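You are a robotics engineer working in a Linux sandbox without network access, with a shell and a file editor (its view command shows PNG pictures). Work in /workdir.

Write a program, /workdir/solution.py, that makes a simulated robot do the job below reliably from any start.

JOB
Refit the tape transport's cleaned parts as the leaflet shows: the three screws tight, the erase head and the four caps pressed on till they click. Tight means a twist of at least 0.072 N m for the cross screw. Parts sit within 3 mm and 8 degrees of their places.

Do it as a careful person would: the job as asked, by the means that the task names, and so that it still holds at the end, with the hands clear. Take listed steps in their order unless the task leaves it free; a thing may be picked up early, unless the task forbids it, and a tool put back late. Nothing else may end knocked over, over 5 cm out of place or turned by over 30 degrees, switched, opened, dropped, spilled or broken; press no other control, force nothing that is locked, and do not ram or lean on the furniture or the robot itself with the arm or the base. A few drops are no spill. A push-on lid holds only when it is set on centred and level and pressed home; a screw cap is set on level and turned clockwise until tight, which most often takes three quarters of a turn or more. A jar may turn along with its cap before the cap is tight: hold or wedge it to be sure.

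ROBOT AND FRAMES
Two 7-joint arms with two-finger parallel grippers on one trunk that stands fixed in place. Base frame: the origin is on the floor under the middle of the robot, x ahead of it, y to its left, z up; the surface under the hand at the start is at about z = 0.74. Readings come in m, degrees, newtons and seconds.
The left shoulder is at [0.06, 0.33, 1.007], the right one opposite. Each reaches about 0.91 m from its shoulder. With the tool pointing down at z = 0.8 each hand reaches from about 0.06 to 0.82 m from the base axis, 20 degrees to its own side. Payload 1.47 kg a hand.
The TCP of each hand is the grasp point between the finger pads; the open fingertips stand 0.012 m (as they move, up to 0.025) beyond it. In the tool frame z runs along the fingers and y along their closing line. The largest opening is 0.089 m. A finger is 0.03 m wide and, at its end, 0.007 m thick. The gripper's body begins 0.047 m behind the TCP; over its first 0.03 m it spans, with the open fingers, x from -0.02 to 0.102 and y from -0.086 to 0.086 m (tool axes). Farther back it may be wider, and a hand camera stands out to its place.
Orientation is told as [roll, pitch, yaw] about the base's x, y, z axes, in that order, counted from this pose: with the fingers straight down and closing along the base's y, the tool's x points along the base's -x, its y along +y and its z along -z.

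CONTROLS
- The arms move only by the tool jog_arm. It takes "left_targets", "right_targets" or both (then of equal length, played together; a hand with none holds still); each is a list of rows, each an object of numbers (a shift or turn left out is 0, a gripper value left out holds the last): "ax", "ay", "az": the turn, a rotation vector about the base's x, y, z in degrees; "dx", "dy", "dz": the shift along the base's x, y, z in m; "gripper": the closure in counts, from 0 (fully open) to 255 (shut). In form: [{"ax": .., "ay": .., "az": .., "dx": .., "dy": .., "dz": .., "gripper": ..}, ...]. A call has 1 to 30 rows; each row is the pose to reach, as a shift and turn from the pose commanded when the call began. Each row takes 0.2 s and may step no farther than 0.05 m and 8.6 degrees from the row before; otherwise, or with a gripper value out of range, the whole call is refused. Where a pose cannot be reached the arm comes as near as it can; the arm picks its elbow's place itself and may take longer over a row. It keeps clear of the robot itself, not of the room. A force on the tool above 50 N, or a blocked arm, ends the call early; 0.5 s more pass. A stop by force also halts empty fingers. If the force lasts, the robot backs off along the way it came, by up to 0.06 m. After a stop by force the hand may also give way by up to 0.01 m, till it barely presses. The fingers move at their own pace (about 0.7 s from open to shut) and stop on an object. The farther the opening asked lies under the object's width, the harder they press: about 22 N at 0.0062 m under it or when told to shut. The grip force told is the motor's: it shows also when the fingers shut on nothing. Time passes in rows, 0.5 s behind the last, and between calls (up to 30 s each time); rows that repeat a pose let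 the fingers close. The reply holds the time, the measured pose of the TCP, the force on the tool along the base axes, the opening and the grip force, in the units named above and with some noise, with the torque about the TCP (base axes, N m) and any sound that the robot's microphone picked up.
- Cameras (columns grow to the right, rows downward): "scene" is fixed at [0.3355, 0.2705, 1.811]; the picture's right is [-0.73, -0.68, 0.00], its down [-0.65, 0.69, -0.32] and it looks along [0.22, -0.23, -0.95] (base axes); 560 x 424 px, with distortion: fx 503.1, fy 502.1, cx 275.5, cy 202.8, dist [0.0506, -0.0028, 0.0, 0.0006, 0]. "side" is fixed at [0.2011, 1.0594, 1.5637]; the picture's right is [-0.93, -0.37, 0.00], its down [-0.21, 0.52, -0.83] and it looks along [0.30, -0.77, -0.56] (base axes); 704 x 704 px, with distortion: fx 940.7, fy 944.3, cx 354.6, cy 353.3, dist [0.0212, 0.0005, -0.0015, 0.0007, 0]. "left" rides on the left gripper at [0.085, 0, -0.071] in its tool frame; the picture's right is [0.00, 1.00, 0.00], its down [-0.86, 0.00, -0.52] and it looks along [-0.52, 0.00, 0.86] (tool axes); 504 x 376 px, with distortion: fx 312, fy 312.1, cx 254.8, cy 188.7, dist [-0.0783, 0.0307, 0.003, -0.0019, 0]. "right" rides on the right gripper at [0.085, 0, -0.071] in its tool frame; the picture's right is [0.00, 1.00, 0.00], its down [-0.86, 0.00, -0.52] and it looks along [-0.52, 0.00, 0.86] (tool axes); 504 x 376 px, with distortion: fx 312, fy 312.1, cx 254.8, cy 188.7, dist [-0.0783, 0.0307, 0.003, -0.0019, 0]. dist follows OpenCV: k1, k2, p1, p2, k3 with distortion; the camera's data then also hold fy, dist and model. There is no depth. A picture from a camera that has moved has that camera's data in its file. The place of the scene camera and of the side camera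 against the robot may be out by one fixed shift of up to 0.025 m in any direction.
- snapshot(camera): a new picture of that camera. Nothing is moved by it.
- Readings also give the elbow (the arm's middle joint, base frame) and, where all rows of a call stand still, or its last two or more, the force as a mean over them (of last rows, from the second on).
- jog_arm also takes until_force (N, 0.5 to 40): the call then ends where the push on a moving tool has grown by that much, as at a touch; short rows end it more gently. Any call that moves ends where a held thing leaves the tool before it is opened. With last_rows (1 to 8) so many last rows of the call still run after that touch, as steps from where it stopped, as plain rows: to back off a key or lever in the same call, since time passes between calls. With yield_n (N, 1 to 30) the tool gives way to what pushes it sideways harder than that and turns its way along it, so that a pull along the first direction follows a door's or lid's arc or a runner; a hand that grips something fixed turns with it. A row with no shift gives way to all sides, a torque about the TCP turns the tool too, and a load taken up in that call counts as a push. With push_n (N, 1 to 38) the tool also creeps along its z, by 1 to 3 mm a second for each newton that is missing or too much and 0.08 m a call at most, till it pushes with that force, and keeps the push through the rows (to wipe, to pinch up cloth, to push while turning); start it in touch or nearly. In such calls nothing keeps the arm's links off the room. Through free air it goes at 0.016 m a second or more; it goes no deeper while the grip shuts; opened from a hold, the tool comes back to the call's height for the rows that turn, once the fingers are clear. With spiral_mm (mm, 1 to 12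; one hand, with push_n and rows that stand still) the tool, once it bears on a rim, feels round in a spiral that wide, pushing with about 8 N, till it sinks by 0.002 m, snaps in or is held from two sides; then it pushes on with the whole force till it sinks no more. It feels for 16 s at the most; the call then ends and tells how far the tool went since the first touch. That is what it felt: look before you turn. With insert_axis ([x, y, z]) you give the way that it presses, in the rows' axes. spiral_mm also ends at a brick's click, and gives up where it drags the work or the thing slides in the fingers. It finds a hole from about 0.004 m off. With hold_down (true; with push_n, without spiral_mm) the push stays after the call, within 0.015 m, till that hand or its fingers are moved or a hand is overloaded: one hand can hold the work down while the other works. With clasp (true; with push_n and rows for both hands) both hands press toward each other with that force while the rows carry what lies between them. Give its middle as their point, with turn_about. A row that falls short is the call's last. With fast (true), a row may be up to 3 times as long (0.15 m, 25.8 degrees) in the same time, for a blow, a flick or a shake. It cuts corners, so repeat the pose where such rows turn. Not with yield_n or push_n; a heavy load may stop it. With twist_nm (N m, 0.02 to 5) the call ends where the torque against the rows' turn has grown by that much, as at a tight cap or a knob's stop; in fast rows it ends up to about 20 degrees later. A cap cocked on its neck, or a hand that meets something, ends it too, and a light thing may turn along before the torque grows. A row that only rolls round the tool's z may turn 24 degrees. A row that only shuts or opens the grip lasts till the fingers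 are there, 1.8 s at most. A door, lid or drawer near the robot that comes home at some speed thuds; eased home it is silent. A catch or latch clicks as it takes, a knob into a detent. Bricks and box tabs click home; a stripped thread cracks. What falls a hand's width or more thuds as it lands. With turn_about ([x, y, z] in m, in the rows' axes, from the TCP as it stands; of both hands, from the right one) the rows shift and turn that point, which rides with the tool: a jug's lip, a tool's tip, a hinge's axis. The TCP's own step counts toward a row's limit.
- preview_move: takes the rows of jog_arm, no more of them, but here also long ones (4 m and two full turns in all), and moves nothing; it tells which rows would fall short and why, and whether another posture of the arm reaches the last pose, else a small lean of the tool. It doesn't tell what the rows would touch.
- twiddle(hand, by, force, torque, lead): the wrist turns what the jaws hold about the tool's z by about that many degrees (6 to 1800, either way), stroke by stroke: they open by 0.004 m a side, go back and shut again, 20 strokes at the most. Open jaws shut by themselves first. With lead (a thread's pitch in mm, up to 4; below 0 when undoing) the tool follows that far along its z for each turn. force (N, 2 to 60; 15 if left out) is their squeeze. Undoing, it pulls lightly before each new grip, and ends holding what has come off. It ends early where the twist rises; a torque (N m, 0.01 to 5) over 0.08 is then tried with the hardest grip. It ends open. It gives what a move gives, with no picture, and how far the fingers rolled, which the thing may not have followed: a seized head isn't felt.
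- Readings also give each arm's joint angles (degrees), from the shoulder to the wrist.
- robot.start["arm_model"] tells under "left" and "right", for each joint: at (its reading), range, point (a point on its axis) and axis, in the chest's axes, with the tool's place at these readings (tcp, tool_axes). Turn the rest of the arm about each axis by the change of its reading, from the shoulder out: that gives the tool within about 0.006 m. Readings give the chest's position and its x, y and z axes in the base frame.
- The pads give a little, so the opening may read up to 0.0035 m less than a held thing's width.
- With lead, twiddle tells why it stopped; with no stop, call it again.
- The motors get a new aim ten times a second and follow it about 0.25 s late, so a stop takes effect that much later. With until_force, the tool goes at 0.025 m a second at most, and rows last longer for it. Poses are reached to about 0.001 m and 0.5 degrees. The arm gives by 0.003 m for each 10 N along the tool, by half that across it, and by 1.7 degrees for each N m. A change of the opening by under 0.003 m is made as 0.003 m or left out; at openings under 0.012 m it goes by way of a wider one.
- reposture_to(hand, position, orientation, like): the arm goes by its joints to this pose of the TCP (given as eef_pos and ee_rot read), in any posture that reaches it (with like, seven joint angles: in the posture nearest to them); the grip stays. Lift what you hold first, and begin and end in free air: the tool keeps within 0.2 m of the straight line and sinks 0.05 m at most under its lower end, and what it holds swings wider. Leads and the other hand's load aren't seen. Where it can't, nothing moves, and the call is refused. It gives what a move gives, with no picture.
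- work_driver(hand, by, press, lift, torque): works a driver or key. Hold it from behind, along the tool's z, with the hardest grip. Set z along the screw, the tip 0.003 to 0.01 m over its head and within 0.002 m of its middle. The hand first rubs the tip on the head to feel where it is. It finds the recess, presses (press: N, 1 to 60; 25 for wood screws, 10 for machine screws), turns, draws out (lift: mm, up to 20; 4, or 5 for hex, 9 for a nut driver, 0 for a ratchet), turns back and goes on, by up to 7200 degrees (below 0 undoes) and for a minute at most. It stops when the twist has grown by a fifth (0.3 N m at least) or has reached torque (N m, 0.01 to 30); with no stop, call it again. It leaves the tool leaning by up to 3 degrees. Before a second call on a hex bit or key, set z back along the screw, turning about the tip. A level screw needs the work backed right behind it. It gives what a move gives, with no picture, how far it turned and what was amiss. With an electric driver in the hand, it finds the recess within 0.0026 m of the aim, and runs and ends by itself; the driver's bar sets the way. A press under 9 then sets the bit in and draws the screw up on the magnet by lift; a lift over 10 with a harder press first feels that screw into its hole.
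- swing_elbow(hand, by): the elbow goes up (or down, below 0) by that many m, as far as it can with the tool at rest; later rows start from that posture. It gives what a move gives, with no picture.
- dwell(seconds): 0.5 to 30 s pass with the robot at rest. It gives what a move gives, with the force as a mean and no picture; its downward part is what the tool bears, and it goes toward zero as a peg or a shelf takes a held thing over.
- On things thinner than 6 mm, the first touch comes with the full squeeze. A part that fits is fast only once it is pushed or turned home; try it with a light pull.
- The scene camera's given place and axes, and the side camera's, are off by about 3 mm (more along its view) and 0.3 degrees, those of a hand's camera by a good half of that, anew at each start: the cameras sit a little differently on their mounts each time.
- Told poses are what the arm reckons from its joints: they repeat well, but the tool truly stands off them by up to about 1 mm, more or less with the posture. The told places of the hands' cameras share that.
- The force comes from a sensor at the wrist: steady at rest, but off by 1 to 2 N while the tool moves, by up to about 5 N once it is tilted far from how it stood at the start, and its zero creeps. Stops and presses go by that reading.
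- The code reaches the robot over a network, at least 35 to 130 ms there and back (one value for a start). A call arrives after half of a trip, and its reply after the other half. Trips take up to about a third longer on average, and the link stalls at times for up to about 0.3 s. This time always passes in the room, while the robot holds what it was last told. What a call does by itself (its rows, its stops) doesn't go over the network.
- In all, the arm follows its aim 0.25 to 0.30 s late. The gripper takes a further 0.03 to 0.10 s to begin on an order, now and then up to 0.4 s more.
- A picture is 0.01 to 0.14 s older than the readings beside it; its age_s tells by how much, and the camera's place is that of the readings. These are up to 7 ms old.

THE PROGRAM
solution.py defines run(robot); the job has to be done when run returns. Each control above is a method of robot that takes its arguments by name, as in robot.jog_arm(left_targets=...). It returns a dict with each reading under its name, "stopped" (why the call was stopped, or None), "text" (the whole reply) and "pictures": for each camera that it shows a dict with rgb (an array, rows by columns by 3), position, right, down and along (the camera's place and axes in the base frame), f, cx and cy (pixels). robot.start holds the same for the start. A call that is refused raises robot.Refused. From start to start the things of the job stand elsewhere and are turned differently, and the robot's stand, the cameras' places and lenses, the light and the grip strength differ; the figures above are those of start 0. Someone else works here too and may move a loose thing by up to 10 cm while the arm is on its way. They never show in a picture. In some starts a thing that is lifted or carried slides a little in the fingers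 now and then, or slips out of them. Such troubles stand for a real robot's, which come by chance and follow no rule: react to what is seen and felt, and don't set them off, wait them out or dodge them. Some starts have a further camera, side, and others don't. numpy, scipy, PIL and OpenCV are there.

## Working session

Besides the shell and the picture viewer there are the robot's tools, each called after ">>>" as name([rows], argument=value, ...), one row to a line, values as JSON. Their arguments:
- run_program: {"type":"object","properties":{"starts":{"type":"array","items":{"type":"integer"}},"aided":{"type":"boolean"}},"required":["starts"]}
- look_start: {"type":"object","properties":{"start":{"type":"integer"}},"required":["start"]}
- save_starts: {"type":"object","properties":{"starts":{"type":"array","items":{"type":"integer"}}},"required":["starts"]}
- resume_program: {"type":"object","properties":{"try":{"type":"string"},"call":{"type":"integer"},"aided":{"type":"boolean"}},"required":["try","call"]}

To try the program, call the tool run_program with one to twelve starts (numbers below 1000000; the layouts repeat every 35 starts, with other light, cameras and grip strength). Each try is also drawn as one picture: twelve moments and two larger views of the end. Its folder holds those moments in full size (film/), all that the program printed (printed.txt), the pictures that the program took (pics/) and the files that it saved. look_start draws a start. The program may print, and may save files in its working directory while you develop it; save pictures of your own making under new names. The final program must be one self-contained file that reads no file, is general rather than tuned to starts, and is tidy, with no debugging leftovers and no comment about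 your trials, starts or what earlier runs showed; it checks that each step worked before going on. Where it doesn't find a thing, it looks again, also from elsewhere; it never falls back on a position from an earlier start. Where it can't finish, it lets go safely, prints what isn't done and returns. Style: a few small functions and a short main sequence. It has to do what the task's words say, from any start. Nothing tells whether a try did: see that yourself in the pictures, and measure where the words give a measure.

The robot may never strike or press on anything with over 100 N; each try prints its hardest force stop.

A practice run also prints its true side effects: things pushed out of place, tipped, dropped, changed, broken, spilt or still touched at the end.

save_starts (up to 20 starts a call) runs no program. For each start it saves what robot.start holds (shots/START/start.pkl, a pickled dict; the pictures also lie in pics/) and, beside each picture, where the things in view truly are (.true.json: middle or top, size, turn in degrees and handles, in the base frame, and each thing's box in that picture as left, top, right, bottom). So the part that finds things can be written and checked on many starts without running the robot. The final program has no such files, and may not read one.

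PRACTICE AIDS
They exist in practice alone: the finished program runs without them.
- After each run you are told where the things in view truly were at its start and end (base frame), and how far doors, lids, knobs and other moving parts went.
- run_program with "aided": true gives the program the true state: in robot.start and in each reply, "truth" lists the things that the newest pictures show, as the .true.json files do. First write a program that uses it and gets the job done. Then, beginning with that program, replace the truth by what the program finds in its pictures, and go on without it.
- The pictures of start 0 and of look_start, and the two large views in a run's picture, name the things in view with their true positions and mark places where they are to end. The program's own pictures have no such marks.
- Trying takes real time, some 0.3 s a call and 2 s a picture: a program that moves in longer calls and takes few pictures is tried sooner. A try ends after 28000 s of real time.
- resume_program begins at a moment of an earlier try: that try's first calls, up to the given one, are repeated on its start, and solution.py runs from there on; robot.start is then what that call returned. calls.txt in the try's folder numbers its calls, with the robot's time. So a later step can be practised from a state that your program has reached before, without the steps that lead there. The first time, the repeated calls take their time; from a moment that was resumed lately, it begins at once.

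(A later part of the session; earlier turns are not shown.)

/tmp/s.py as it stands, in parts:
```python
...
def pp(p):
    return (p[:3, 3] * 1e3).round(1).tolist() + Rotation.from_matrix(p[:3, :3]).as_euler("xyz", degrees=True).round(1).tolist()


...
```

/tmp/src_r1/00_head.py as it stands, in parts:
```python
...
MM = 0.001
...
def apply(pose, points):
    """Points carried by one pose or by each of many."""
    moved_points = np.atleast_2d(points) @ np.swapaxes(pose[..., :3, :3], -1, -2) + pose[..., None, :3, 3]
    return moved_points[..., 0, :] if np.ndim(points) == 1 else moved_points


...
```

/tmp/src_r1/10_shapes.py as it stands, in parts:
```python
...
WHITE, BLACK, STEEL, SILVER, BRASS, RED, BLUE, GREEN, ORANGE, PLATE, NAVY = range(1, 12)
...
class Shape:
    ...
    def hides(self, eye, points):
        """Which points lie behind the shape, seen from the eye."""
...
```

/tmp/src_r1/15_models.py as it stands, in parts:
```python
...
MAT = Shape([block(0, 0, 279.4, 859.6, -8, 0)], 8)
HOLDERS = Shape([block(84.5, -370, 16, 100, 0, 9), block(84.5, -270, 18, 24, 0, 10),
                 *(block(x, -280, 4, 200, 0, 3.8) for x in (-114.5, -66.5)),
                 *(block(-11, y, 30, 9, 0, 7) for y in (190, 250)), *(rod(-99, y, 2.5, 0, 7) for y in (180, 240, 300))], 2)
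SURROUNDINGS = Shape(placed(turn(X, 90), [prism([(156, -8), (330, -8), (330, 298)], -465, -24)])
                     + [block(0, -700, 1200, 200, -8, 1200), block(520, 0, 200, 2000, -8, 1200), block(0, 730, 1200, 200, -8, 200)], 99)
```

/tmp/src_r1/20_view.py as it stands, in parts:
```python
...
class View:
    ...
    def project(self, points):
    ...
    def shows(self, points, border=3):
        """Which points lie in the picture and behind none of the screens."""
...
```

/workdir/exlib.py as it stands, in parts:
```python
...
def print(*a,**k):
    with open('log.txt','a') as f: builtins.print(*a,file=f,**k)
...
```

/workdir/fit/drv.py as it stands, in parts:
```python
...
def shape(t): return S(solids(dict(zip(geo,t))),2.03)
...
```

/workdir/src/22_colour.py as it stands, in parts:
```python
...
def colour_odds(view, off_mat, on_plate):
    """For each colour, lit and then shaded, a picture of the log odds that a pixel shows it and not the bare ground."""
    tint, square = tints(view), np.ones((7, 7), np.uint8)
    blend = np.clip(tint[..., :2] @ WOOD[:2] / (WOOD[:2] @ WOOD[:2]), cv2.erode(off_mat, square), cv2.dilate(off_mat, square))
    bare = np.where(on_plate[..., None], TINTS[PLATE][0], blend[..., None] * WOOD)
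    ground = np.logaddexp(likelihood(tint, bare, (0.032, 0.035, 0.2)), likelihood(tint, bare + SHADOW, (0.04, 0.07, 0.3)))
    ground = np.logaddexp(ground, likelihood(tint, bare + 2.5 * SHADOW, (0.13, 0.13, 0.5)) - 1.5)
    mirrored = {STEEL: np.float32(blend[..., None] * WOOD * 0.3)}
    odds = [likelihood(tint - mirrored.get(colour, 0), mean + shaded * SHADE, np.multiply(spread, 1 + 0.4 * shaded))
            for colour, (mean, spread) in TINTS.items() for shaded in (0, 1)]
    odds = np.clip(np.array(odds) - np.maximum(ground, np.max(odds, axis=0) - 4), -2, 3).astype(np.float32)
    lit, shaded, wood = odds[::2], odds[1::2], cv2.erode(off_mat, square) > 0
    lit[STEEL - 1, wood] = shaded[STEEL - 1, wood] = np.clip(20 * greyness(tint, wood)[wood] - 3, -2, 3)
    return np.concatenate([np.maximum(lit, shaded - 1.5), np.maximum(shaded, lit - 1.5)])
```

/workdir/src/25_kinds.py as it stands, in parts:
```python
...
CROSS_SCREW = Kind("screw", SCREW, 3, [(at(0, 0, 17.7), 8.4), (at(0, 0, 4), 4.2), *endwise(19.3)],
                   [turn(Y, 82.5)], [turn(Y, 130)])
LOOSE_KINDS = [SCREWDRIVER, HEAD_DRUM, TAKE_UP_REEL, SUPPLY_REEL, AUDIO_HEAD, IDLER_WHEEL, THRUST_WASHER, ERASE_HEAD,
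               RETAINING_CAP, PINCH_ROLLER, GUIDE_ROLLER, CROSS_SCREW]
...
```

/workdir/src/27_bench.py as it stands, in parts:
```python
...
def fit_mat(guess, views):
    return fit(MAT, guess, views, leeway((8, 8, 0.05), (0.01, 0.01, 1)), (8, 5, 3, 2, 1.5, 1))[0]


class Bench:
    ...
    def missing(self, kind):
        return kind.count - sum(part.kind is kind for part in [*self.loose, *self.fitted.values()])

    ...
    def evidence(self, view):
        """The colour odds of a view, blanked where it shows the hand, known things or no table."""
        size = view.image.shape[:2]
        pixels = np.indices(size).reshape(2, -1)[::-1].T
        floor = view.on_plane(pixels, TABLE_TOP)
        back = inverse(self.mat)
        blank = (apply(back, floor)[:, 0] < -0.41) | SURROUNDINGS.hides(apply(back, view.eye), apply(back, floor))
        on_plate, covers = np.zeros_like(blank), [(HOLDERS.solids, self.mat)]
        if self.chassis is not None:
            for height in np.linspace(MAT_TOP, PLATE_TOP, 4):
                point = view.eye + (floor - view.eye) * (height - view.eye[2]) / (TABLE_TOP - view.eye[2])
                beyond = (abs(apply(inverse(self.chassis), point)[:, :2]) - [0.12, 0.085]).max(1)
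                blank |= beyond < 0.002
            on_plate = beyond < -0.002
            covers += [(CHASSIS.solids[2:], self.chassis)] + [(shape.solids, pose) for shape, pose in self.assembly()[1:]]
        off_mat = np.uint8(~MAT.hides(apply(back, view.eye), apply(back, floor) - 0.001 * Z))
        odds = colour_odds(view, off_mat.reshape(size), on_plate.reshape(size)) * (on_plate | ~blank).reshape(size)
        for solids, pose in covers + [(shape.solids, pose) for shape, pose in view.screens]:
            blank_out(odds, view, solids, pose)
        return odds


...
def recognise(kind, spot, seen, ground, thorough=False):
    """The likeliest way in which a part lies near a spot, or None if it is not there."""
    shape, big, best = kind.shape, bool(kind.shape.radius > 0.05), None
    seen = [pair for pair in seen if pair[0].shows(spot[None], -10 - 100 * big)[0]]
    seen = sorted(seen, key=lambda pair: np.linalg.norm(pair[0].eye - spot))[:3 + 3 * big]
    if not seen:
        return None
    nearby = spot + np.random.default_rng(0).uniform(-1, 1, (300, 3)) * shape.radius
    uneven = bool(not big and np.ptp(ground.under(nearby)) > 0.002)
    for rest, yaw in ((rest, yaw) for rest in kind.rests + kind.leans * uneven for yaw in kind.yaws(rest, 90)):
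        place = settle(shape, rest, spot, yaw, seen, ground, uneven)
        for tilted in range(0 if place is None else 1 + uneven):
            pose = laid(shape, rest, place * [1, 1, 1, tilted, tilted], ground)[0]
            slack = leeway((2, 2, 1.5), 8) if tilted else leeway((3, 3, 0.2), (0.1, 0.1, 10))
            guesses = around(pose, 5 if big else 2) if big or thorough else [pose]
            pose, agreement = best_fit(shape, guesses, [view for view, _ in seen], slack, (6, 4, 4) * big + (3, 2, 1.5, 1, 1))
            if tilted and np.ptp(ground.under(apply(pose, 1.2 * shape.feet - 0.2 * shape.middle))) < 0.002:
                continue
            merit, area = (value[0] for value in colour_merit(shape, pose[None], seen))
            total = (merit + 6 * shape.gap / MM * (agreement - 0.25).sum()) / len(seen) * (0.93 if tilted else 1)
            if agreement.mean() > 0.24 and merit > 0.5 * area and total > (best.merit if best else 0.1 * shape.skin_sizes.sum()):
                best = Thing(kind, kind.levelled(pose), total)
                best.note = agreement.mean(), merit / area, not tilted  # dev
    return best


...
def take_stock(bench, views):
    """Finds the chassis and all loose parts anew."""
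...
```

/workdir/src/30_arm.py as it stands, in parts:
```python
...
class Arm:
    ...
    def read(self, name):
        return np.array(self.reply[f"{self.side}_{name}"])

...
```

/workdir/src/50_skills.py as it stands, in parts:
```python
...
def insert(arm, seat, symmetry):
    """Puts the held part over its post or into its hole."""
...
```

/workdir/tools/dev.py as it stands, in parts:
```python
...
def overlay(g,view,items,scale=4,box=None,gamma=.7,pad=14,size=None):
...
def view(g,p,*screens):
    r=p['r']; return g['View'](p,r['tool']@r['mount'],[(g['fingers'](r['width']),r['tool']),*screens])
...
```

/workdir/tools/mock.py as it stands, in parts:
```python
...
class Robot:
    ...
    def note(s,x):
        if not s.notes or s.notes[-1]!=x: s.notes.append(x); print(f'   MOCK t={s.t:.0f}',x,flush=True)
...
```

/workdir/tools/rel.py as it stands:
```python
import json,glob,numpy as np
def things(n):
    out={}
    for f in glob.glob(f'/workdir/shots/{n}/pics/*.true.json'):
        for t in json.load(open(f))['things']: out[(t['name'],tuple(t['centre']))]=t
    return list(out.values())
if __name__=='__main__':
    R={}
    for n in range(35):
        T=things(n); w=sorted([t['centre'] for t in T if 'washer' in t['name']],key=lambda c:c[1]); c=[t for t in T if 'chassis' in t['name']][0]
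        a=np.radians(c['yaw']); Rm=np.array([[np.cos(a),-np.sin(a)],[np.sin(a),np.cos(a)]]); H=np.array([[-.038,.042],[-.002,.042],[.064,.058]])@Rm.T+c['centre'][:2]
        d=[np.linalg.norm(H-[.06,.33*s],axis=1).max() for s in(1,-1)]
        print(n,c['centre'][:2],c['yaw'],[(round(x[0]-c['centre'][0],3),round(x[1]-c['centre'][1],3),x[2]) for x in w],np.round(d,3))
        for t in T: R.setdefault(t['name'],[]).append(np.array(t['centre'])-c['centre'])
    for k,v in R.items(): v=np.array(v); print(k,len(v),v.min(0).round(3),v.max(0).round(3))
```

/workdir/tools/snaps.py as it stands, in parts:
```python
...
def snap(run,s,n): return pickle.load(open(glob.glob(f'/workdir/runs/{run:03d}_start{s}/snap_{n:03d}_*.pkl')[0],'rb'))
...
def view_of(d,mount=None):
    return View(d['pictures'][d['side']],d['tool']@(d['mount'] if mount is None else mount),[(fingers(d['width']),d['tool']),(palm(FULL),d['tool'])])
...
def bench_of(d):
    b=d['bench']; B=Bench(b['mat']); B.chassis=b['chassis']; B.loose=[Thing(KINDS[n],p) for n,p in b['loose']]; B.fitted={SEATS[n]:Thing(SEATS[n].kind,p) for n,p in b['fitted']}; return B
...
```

View /workdir/v/a.png

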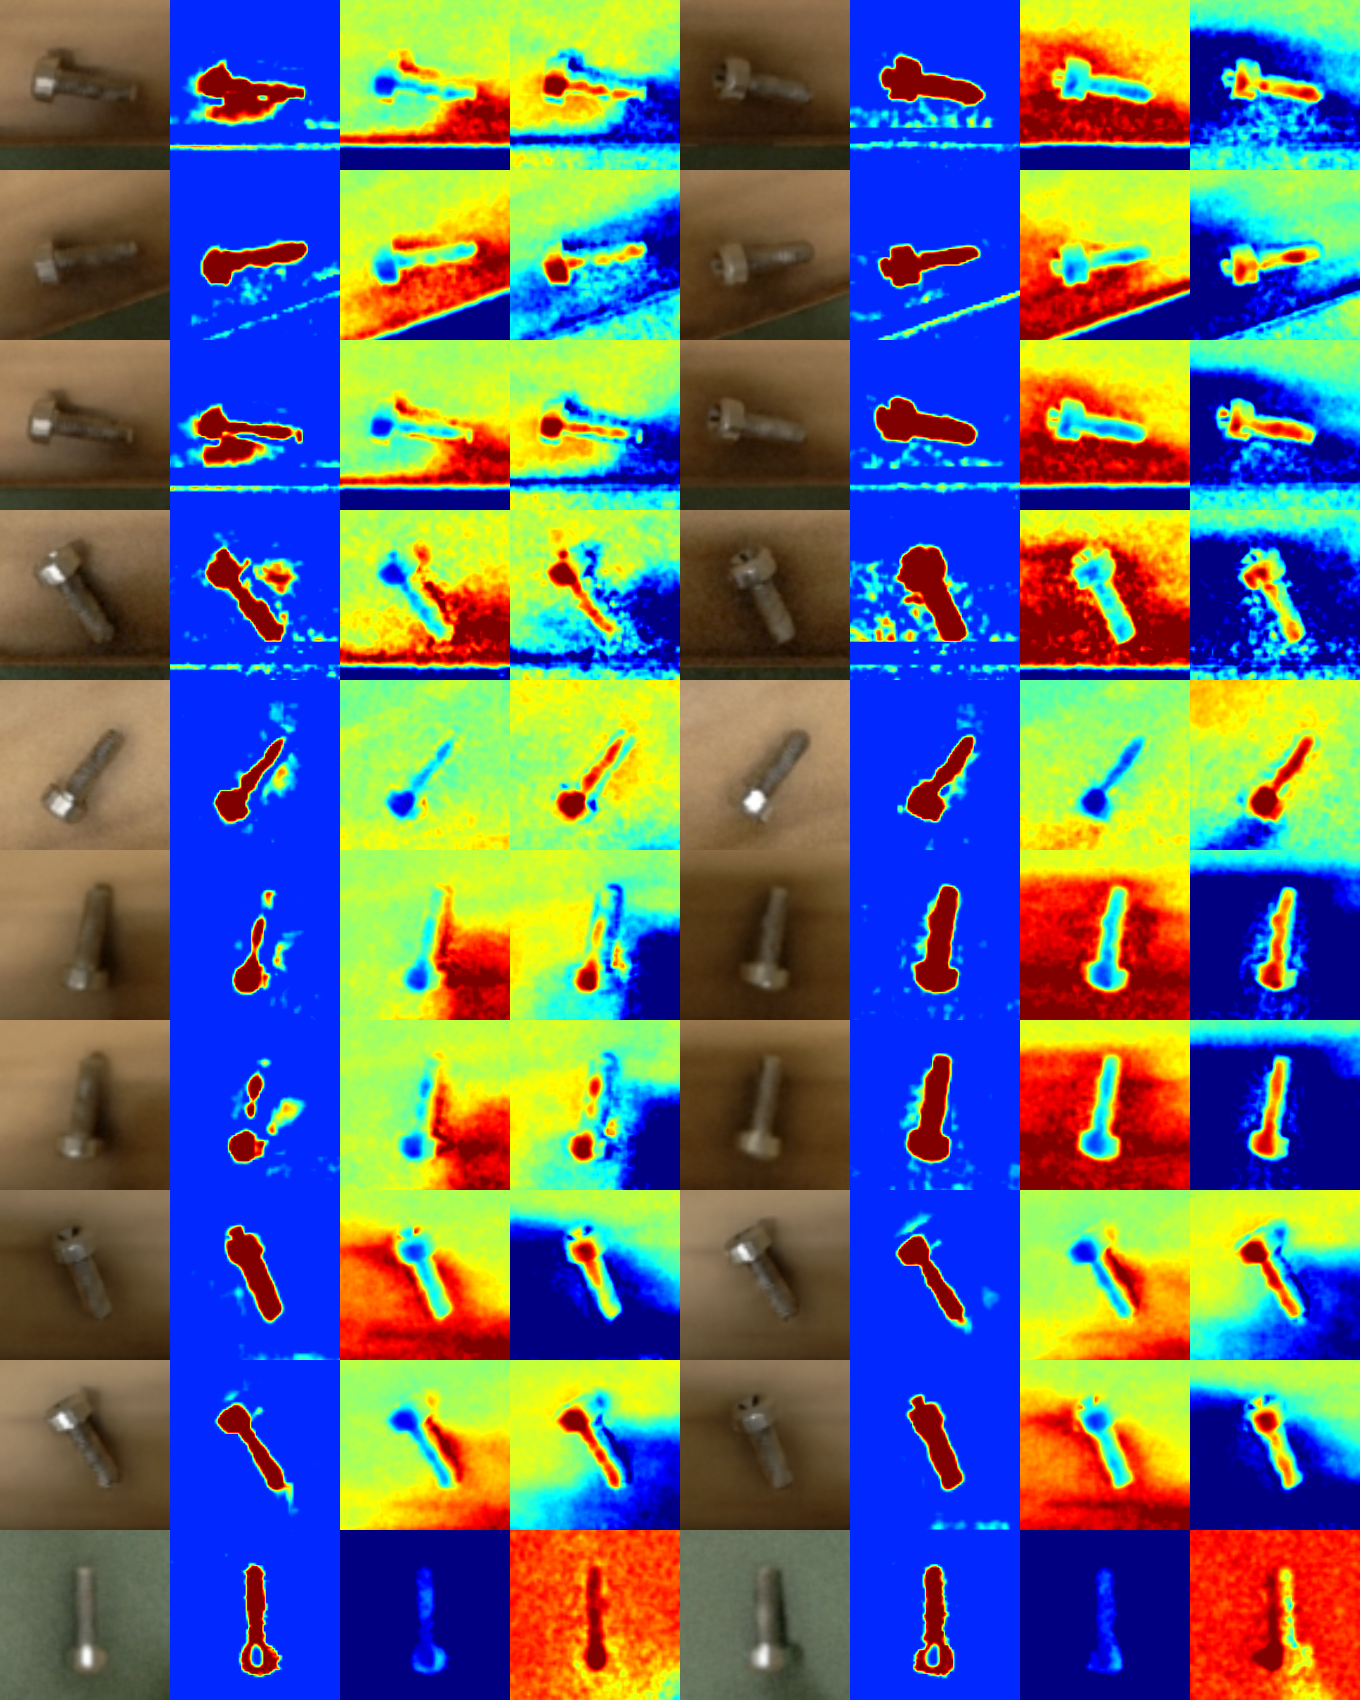

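```bash
cd /workdir; cat > /tmp/t7.py <<'E'
import sys,os,re,time; sys.path.insert(0,'/workdir/tools')
from snaps import *
ims=[]
for s,n in ((12,109),(12,110),(0,41),(7,56),(6,71),(13,69)):
    d=snap(26,s,n); v=view_of(d); b=bench_of(d); print(s,pp(b.mat)); ims.append(overlay(M,v,[(MAT,b.mat),(HOLDERS,b.mat)],scale=1,box=(0,0,504,376)))
cv2.imwrite('v/a.png',np.vstack([np.hstack(ims[:3]),np.hstack(ims[3:])]))
E
python /tmp/t7.py; grep -h mounts runs/026_start*/log.txt | sed 's/.*mat//'
```

```text
12 [624.6, -9.2, 747.9, -0.0, 0.0, 0.1]
12 [624.6, -9.2, 747.9, -0.0, 0.0, 0.1]
0 [623.5, -59.8, 747.9, -0.0, 0.0, -0.0]
7 [623.4, -159.8, 747.9, 0.0, 0.0, 0.0]
6 [624.5, -159.5, 747.9, -0.0, 0.0, 0.1]
13 [623.7, -109.0, 747.9, -0.0, 0.0, 0.1]
 [623.6, -59.5, 747.9, -0.0, 0.0, 0.1]
 [673.6, -108.7, 747.9, -0.0, 0.0, -0.0]
 [624.5, -9.1, 747.9, -0.0, -0.0, -0.0]
 [623.0, -108.7, 747.9, -0.0, 0.0, 0.0]
 [624.3, -10.3, 747.9, -0.0, 0.0, -0.1]
 [623.5, -58.9, 747.9, 0.0, -0.0, 0.2]
 [624.2, 40.7, 747.9, -0.0, -0.0, -0.0]
 [624.4, -158.5, 747.9, -0.0, 0.0, 0.1]
 [623.3, -158.8, 747.9, -0.0, 0.0, 0.0]
 [623.9, -109.1, 747.9, 0.0, -0.0, -0.0]
```

View /workdir/v/a.png

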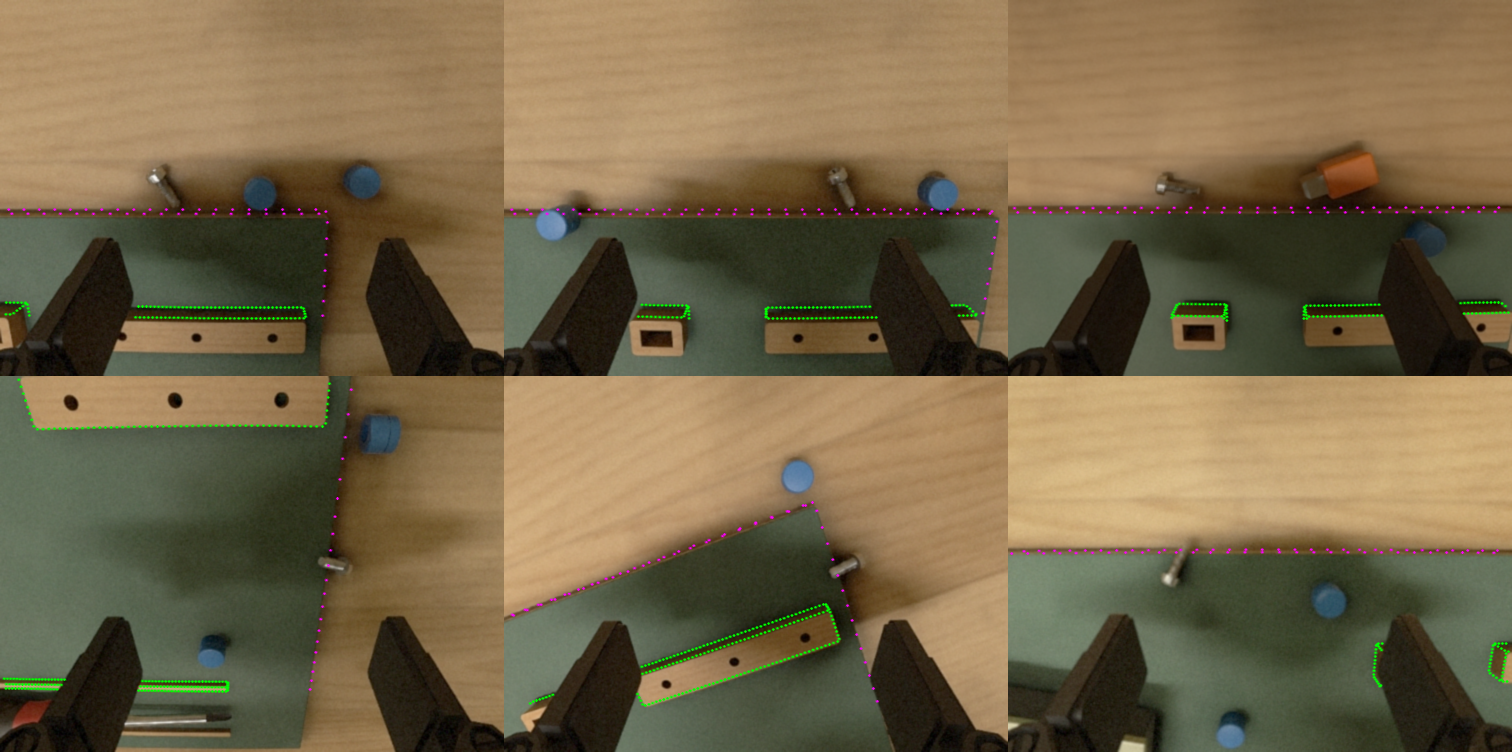

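```bash
cd /workdir; python tools/reinsp.py 26 0,12,13,3,4,5,7 screw
```

```text
97 1.349625825881958
```

View /workdir/v/a.png

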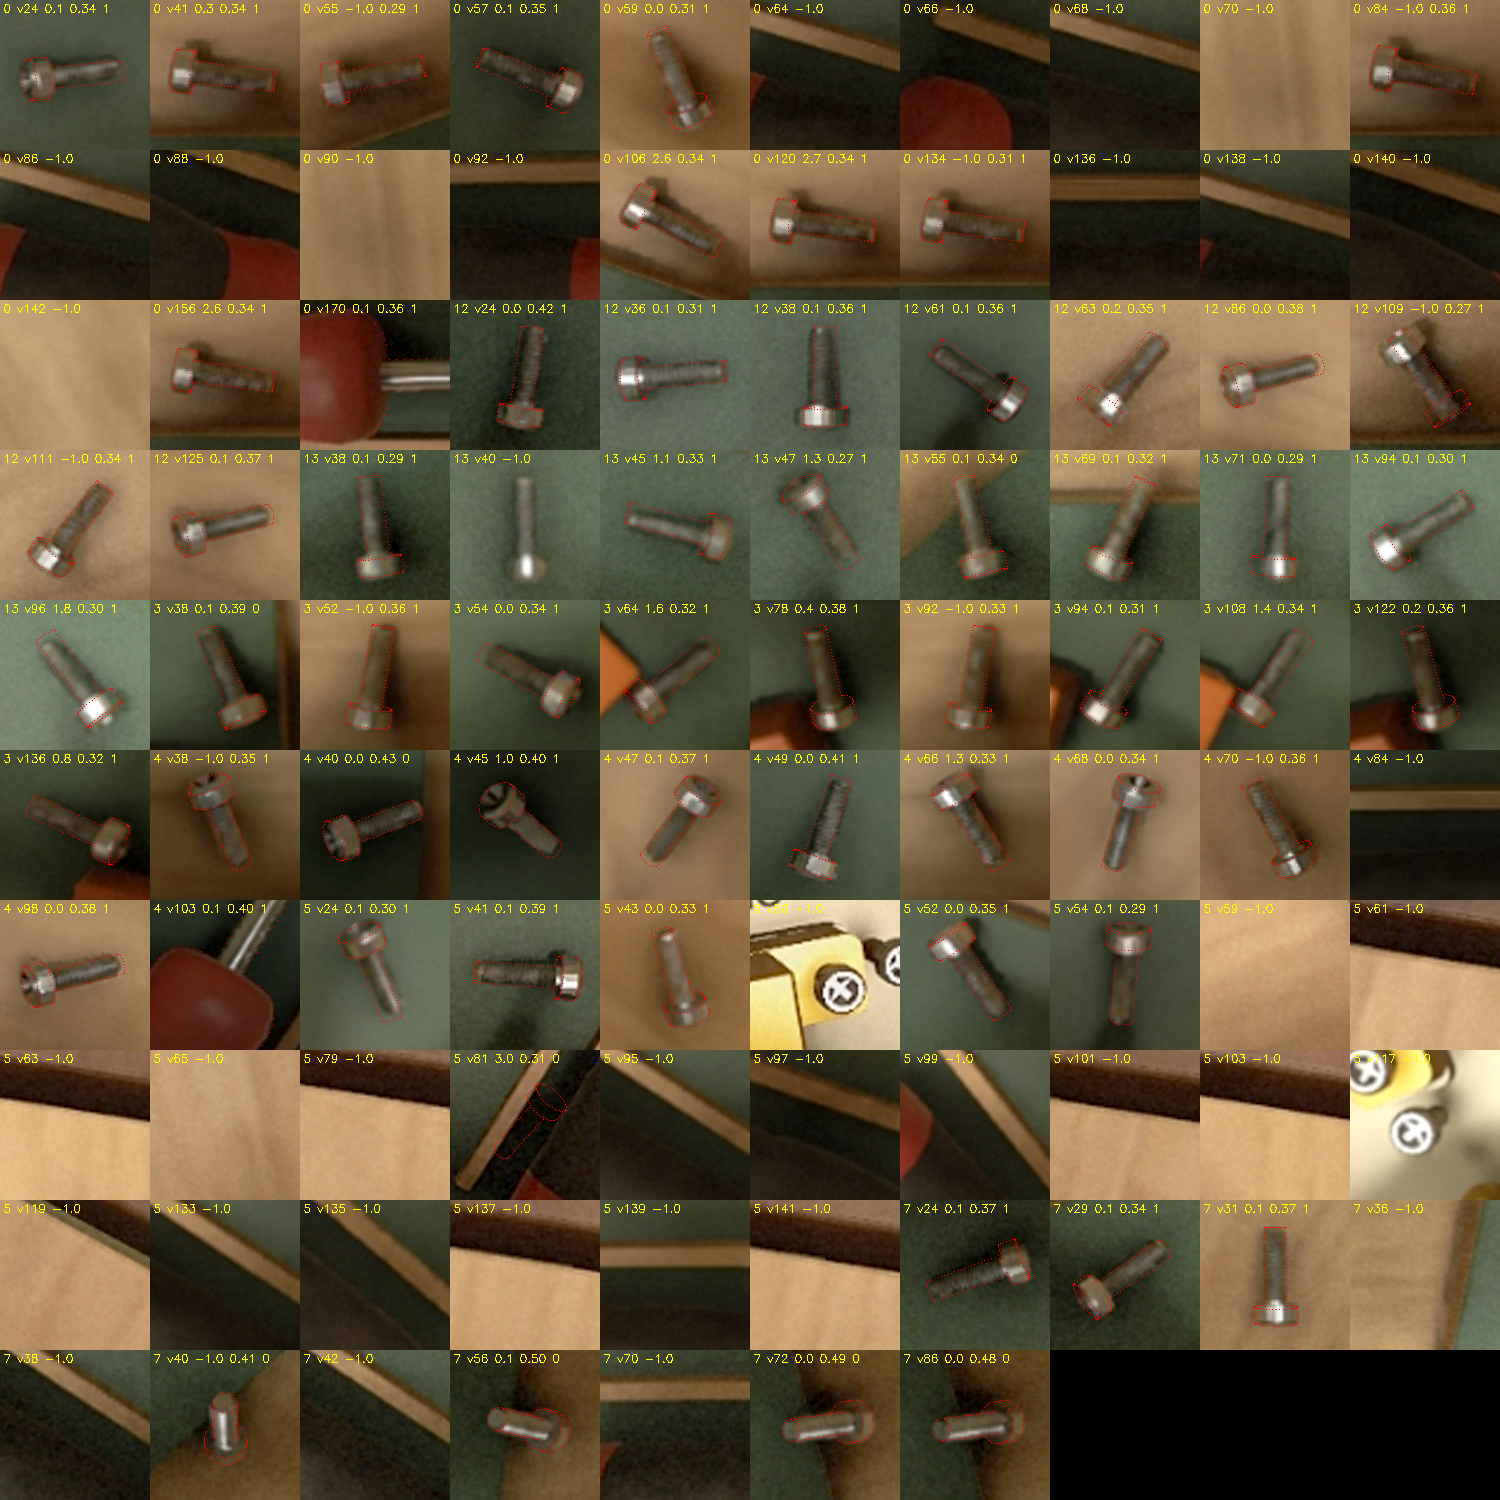

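```bash
cd /workdir; cat > tools/restock.py <<'E'
"""python tools/restock.py run starts [first view] : reruns the first survey of runs"""
import sys,time; sys.path.insert(0,'/workdir/tools')
from snaps import *
from rel import things
run=int(sys.argv[1]); v0=int(sys.argv[3]) if len(sys.argv)>3 else 2
for s in map(int,sys.argv[2].split(',')):
    ds=[snap(run,s,n) for n in range(v0,v0+12)]; b=bench_of(ds[-1]); views=[view_of(d) for d in ds]; b.mat=fit_mat(b.mat,views); t0=time.time(); take_stock(b,views)
    bad=[t['name'] for t in things(s%35) if 'chassis' not in t['name'] and any(k.name in t['name'] for k in LOOSE_KINDS) and not any(p.kind.name in t['name'] and np.linalg.norm((p.middle-t['centre'])[:2])<.004 for p in b.loose)] if v0==2 else []
    print(s,f'{time.time()-t0:.0f}s','missing',[k.name for k in LOOSE_KINDS if b.missing(k)],'off',bad,[((p.middle*1e3).round().tolist()[:2],round(float(p.merit)),round(float(p.note[0]),2)) for p in b.loose if p.kind is CROSS_SCREW],flush=True)
E
python tools/restock.py 26 0,1,12,13,3 > /tmp/a1.txt & python tools/restock.py 26 4,5,6,7,9 > /tmp/a2.txt; wait; cat /tmp/a1.txt /tmp/a2.txt
```

```text
0 36s missing [] off [] [([365.0, 561.0], 284, 0.3), ([637.0, -436.0], 232, 0.38), ([584.0, -451.0], 209, 0.4)]
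1 36s missing [] off [] [([427.0, 513.0], 252, 0.34), ([648.0, -473.0], 247, 0.39), ([655.0, -514.0], 212, 0.35)]
12 41s missing [] off [] [([373.0, 611.0], 279, 0.3), ([776.0, -366.0], 248, 0.4), ([465.0, 102.0], 60, 0.24)]
13 36s missing ['screw'] off [] [([760.0, -269.0], 196, 0.32), ([741.0, -470.0], 243, 0.3)]
3 37s missing [] off [] [([734.0, -431.0], 282, 0.39), ([784.0, -429.0], 256, 0.37), ([384.0, 611.0], 198, 0.38)]
4 39s missing [] off [] [([745.0, -478.0], 258, 0.35), ([381.0, 562.0], 226, 0.37), ([783.0, -213.0], 289, 0.44)]
5 34s missing [] off [] [([375.0, 661.0], 257, 0.38), ([585.0, -323.0], 241, 0.34), ([750.0, -325.0], 227, 0.31)]
6 44s missing ['screw'] off [] [([731.0, -594.0], 222, 0.37), ([684.0, -425.0], 195, 0.42)]
7 34s missing [] off [] [([369.0, 462.0], 262, 0.28), ([623.0, -379.0], 255, 0.38), ([640.0, -593.0], 224, 0.44)]
9 40s missing [] off [] [([668.0, -519.0], 259, 0.37), ([373.0, 511.0], 188, 0.43), ([787.0, -272.0], 258, 0.43)]
```

```bash
cd /workdir; python - <<'E'
def sub(f,a,b):
    s=open(f).read(); assert s.count(a)==1,(f,a,s.count(a)); open(f,'w').write(s.replace(a,b))
B='src/27_bench.py'
sub(B,'''        blank = (apply(back, floor)[:, 0] < -0.41) | SURROUNDINGS.hides(apply(back, view.eye), apply(back, floor))
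''','''        eye, spots = apply(back, view.eye), apply(back, floor)
        blank = (spots[:, 0] < -0.405) | (spots[:, 1] > 0.6) | SURROUNDINGS.hides(eye, spots)
''')
sub(B,'MAT.hides(apply(back, view.eye), apply(back, floor) - 0.001 * Z)','MAT.hides(eye, spots - 0.001 * Z)')
E
python tools/restock.py 26 0,1,12,13,3 > /tmp/a1.txt & python tools/restock.py 26 4,5,6,7,9 > /tmp/a2.txt; wait; cat /tmp/a1.txt /tmp/a2.txt
```

```text
0 38s missing [] off [] [([637.0, -436.0], 232, 0.38), ([584.0, -451.0], 209, 0.4), ([774.0, -320.0], 202, 0.34)]
1 36s missing [] off [] [([648.0, -473.0], 247, 0.39), ([655.0, -514.0], 212, 0.35), ([723.0, -343.0], 167, 0.39)]
12 36s missing [] off [] [([776.0, -366.0], 248, 0.4), ([647.0, -340.0], 170, 0.36), ([465.0, 102.0], 60, 0.24)]
13 41s missing ['screw'] off [] [([760.0, -269.0], 196, 0.32), ([741.0, -470.0], 243, 0.3)]
3 34s missing [] off [] [([734.0, -431.0], 282, 0.39), ([784.0, -429.0], 256, 0.37), ([747.0, -217.0], 180, 0.28)]
4 37s missing [] off [] [([630.0, -296.0], 259, 0.32), ([745.0, -478.0], 258, 0.35), ([783.0, -213.0], 289, 0.44)]
5 34s missing [] off [] [([585.0, -323.0], 241, 0.34), ([750.0, -325.0], 240, 0.33), ([580.0, -219.0], 217, 0.36)]
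6 42s missing ['screw'] off [] [([731.0, -594.0], 222, 0.37), ([684.0, -425.0], 195, 0.42)]
7 35s missing [] off [] [([623.0, -379.0], 255, 0.38), ([640.0, -593.0], 224, 0.44), ([746.0, -476.0], 181, 0.39)]
9 39s missing [] off [] [([668.0, -519.0], 259, 0.37), ([787.0, -272.0], 258, 0.43), ([668.0, -334.0], 174, 0.35)]
```

```bash
cd /workdir; cat > /tmp/t8.py <<'E'
import sys,time; sys.path.insert(0,'/workdir/tools')
from snaps import *
s=int(sys.argv[1]); ds=[snap(26,s,n) for n in range(2,14)]; b=bench_of(ds[-1]); views=[view_of(d) for d in ds]; b.mat=fit_mat(b.mat,views); take_stock(b,views)
print([(p.kind.name[:6],round(p.merit/p.shape.skin_sizes.sum(),2)) for p in b.loose]); print({k.name:(np.array(v)*1e3).round().tolist() for k,v in b.hints.items()})
spot=np.array(eval(sys.argv[2]))*MM; ims=[]; S=200;H=30
for v,d in zip(views,ds):
    if v.shows(spot[None])[0]:
        cc=v.project(spot[None])[0]; k=S/(2*H); A=np.array([[k,0,S/2-k*cc[0]],[0,k,S/2-k*cc[1]]]); W=lambda im:cv2.warpAffine(im,A,(S,S),flags=cv2.INTER_LINEAR); o=b.evidence(v)
        ims.append(np.vstack([np.uint8(255*(W(d['pictures'][d['side']]['rgb'])/255)**.75)[...,::-1],cv2.applyColorMap(np.uint8((W(np.float32(o[STEEL-1]))+3)/6*255),cv2.COLORMAP_JET)]))
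cv2.imwrite(f'v/s{s}.png',np.hstack(ims))
E
grep -h "inspect . screw" runs/026_start6/log.txt runs/026_start13/log.txt | cut -c1-80; python /tmp/t8.py 12 "[588,-192,751]"
```

```text
  213.0 #124    inspect . screw [715.2, -281.3, 751.3]
  244.5 #141   inspect . screw [410.0, 0.0, 743.3]
  362.3 #217    inspect . screw [546.7, -369.0, 753.0]
  398.1 #225    inspect . screw [683.2, -424.5, 751.3]
  558.4 #338    inspect . screw [732.1, -592.1, 750.0]
  626.7 #358   inspect . screw [410.0, 60.0, 743.3]
  672.1 #386    inspect . screw [548.1, -371.9, 754.1]
  677.8 #392    inspect . screw [406.0, 8.9, 743.2]
  259.7 #154    inspect . screw [677.4, -390.2, 751.2]
  290.8 #171   inspect . screw [650.0, -370.0, 751.2]
  330.2 #197    inspect . screw [741.5, -469.4, 751.2]
  360.7 #214   inspect . screw [600.0, -300.0, 751.2]
  438.0 #263    inspect . screw [760.1, -269.6, 750.5]
  503.6 #312    inspect . screw [759.0, -269.9, 751.2]
  565.1 #331   inspect . screw [650.0, -350.0, 751.2]
  702.3 #442    inspect . screw [600.9, -299.5, 751.2]
  760.6 #461   inspect . screw [600.0, -300.0, 751.2]
[('head d', np.float64(1.75)), ('take-u', np.float64(1.31)), ('supply', np.float64(1.22)), ('screwd', np.float64(0.42)), ('audio ', np.float64(0.81)), ('idler ', np.float64(0.85)), ('erase ', np.float64(0.65)), ('retain', np.float64(0.96)), ('retain', np.float64(0.91)), ('retain', np.float64(0.9)), ('retain', np.float64(0.81)), ('thrust', np.float64(0.64)), ('pinch ', np.float64(0.78)), ('guide ', np.float64(0.68)), ('guide ', np.float64(0.51)), ('thrust', np.float64(0.62)), ('guide ', np.float64(0.37)), ('screw', np.float64(0.61)), ('screw', np.float64(0.42)), ('screw', np.float64(0.15))]
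{}
```

```bash
cd /workdir; python /tmp/t8.py 6 "[715,-281,751]" | tail -1 & python /tmp/t8.py 13 "[677,-390,751]" | tail -1; wait; python -c "
import cv2,numpy as np
I=[cv2.imread(f'/workdir/v/s{s}.png') for s in (12,6,13)]; w=max(i.shape[1] for i in I)
cv2.imwrite('/workdir/v/a.png',np.vstack([np.pad(i,((0,0),(0,w-i.shape[1]),(0,0))) for i in I]))"
```

```text
{'screw': [[478.0, -216.0, 785.0], [442.0, -216.0, 745.0], [464.0, -196.0, 785.0], [472.0, -156.0, 785.0]]}
{'screw': [[470.0, -226.0, 785.0], [452.0, -166.0, 785.0], [484.0, -232.0, 785.0], [454.0, -178.0, 785.0]]}
```

View /workdir/v/a.png

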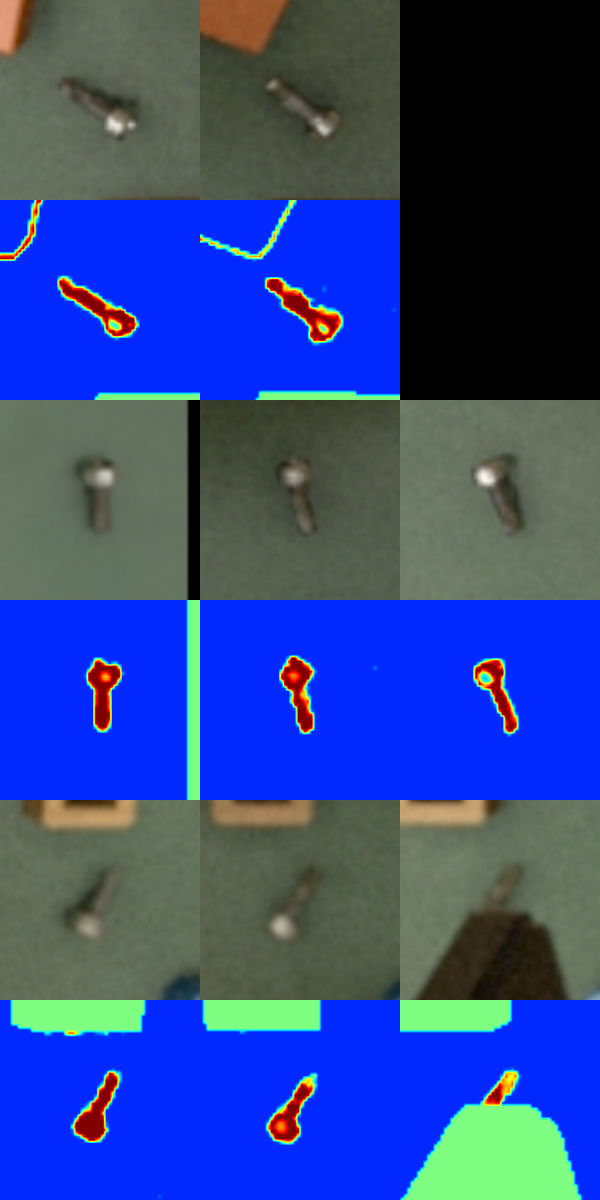

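```bash
cd /workdir; python - <<'E'
def sub(f,a,b):
    s=open(f).read(); assert s.count(a)==1,(f,a,s.count(a)); open(f,'w').write(s.replace(a,b))
sub('src/22_colour.py','cv2.erode(off_mat, square) > 0\n','(cv2.erode(off_mat, square) > 0) & ~on_plate\n')
sub('src/27_bench.py','0.1 * shape.skin_sizes.sum()','0.17 * shape.skin_sizes.sum()')
E
python tools/restock.py 26 0,12,13,3 > /tmp/a1.txt & python tools/restock.py 26 4,5,6,7 > /tmp/a2.txt; wait; cat /tmp/a1.txt /tmp/a2.txt
```

```text
0 38s missing [] off [] [([637.0, -436.0], 232, 0.38), ([584.0, -451.0], 209, 0.4), ([774.0, -320.0], 202, 0.34)]
12 34s missing [] off [] [([776.0, -366.0], 248, 0.4), ([588.0, -192.0], 219, 0.37), ([647.0, -340.0], 174, 0.34)]
13 36s missing [] off [] [([741.0, -470.0], 243, 0.3), ([760.0, -269.0], 196, 0.32), ([678.0, -389.0], 125, 0.33)]
3 30s missing [] off [] [([734.0, -431.0], 282, 0.39), ([784.0, -429.0], 256, 0.37), ([747.0, -217.0], 180, 0.28)]
4 35s missing [] off [] [([630.0, -296.0], 259, 0.32), ([745.0, -478.0], 258, 0.35), ([783.0, -213.0], 289, 0.44)]
5 35s missing [] off [] [([585.0, -323.0], 241, 0.34), ([750.0, -325.0], 240, 0.33), ([580.0, -219.0], 217, 0.36)]
6 36s missing [] off [] [([731.0, -594.0], 222, 0.37), ([684.0, -425.0], 195, 0.42), ([715.0, -281.0], 247, 0.36)]
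7 33s missing [] off [] [([623.0, -379.0], 255, 0.38), ([640.0, -593.0], 224, 0.44), ([746.0, -476.0], 181, 0.39)]
```

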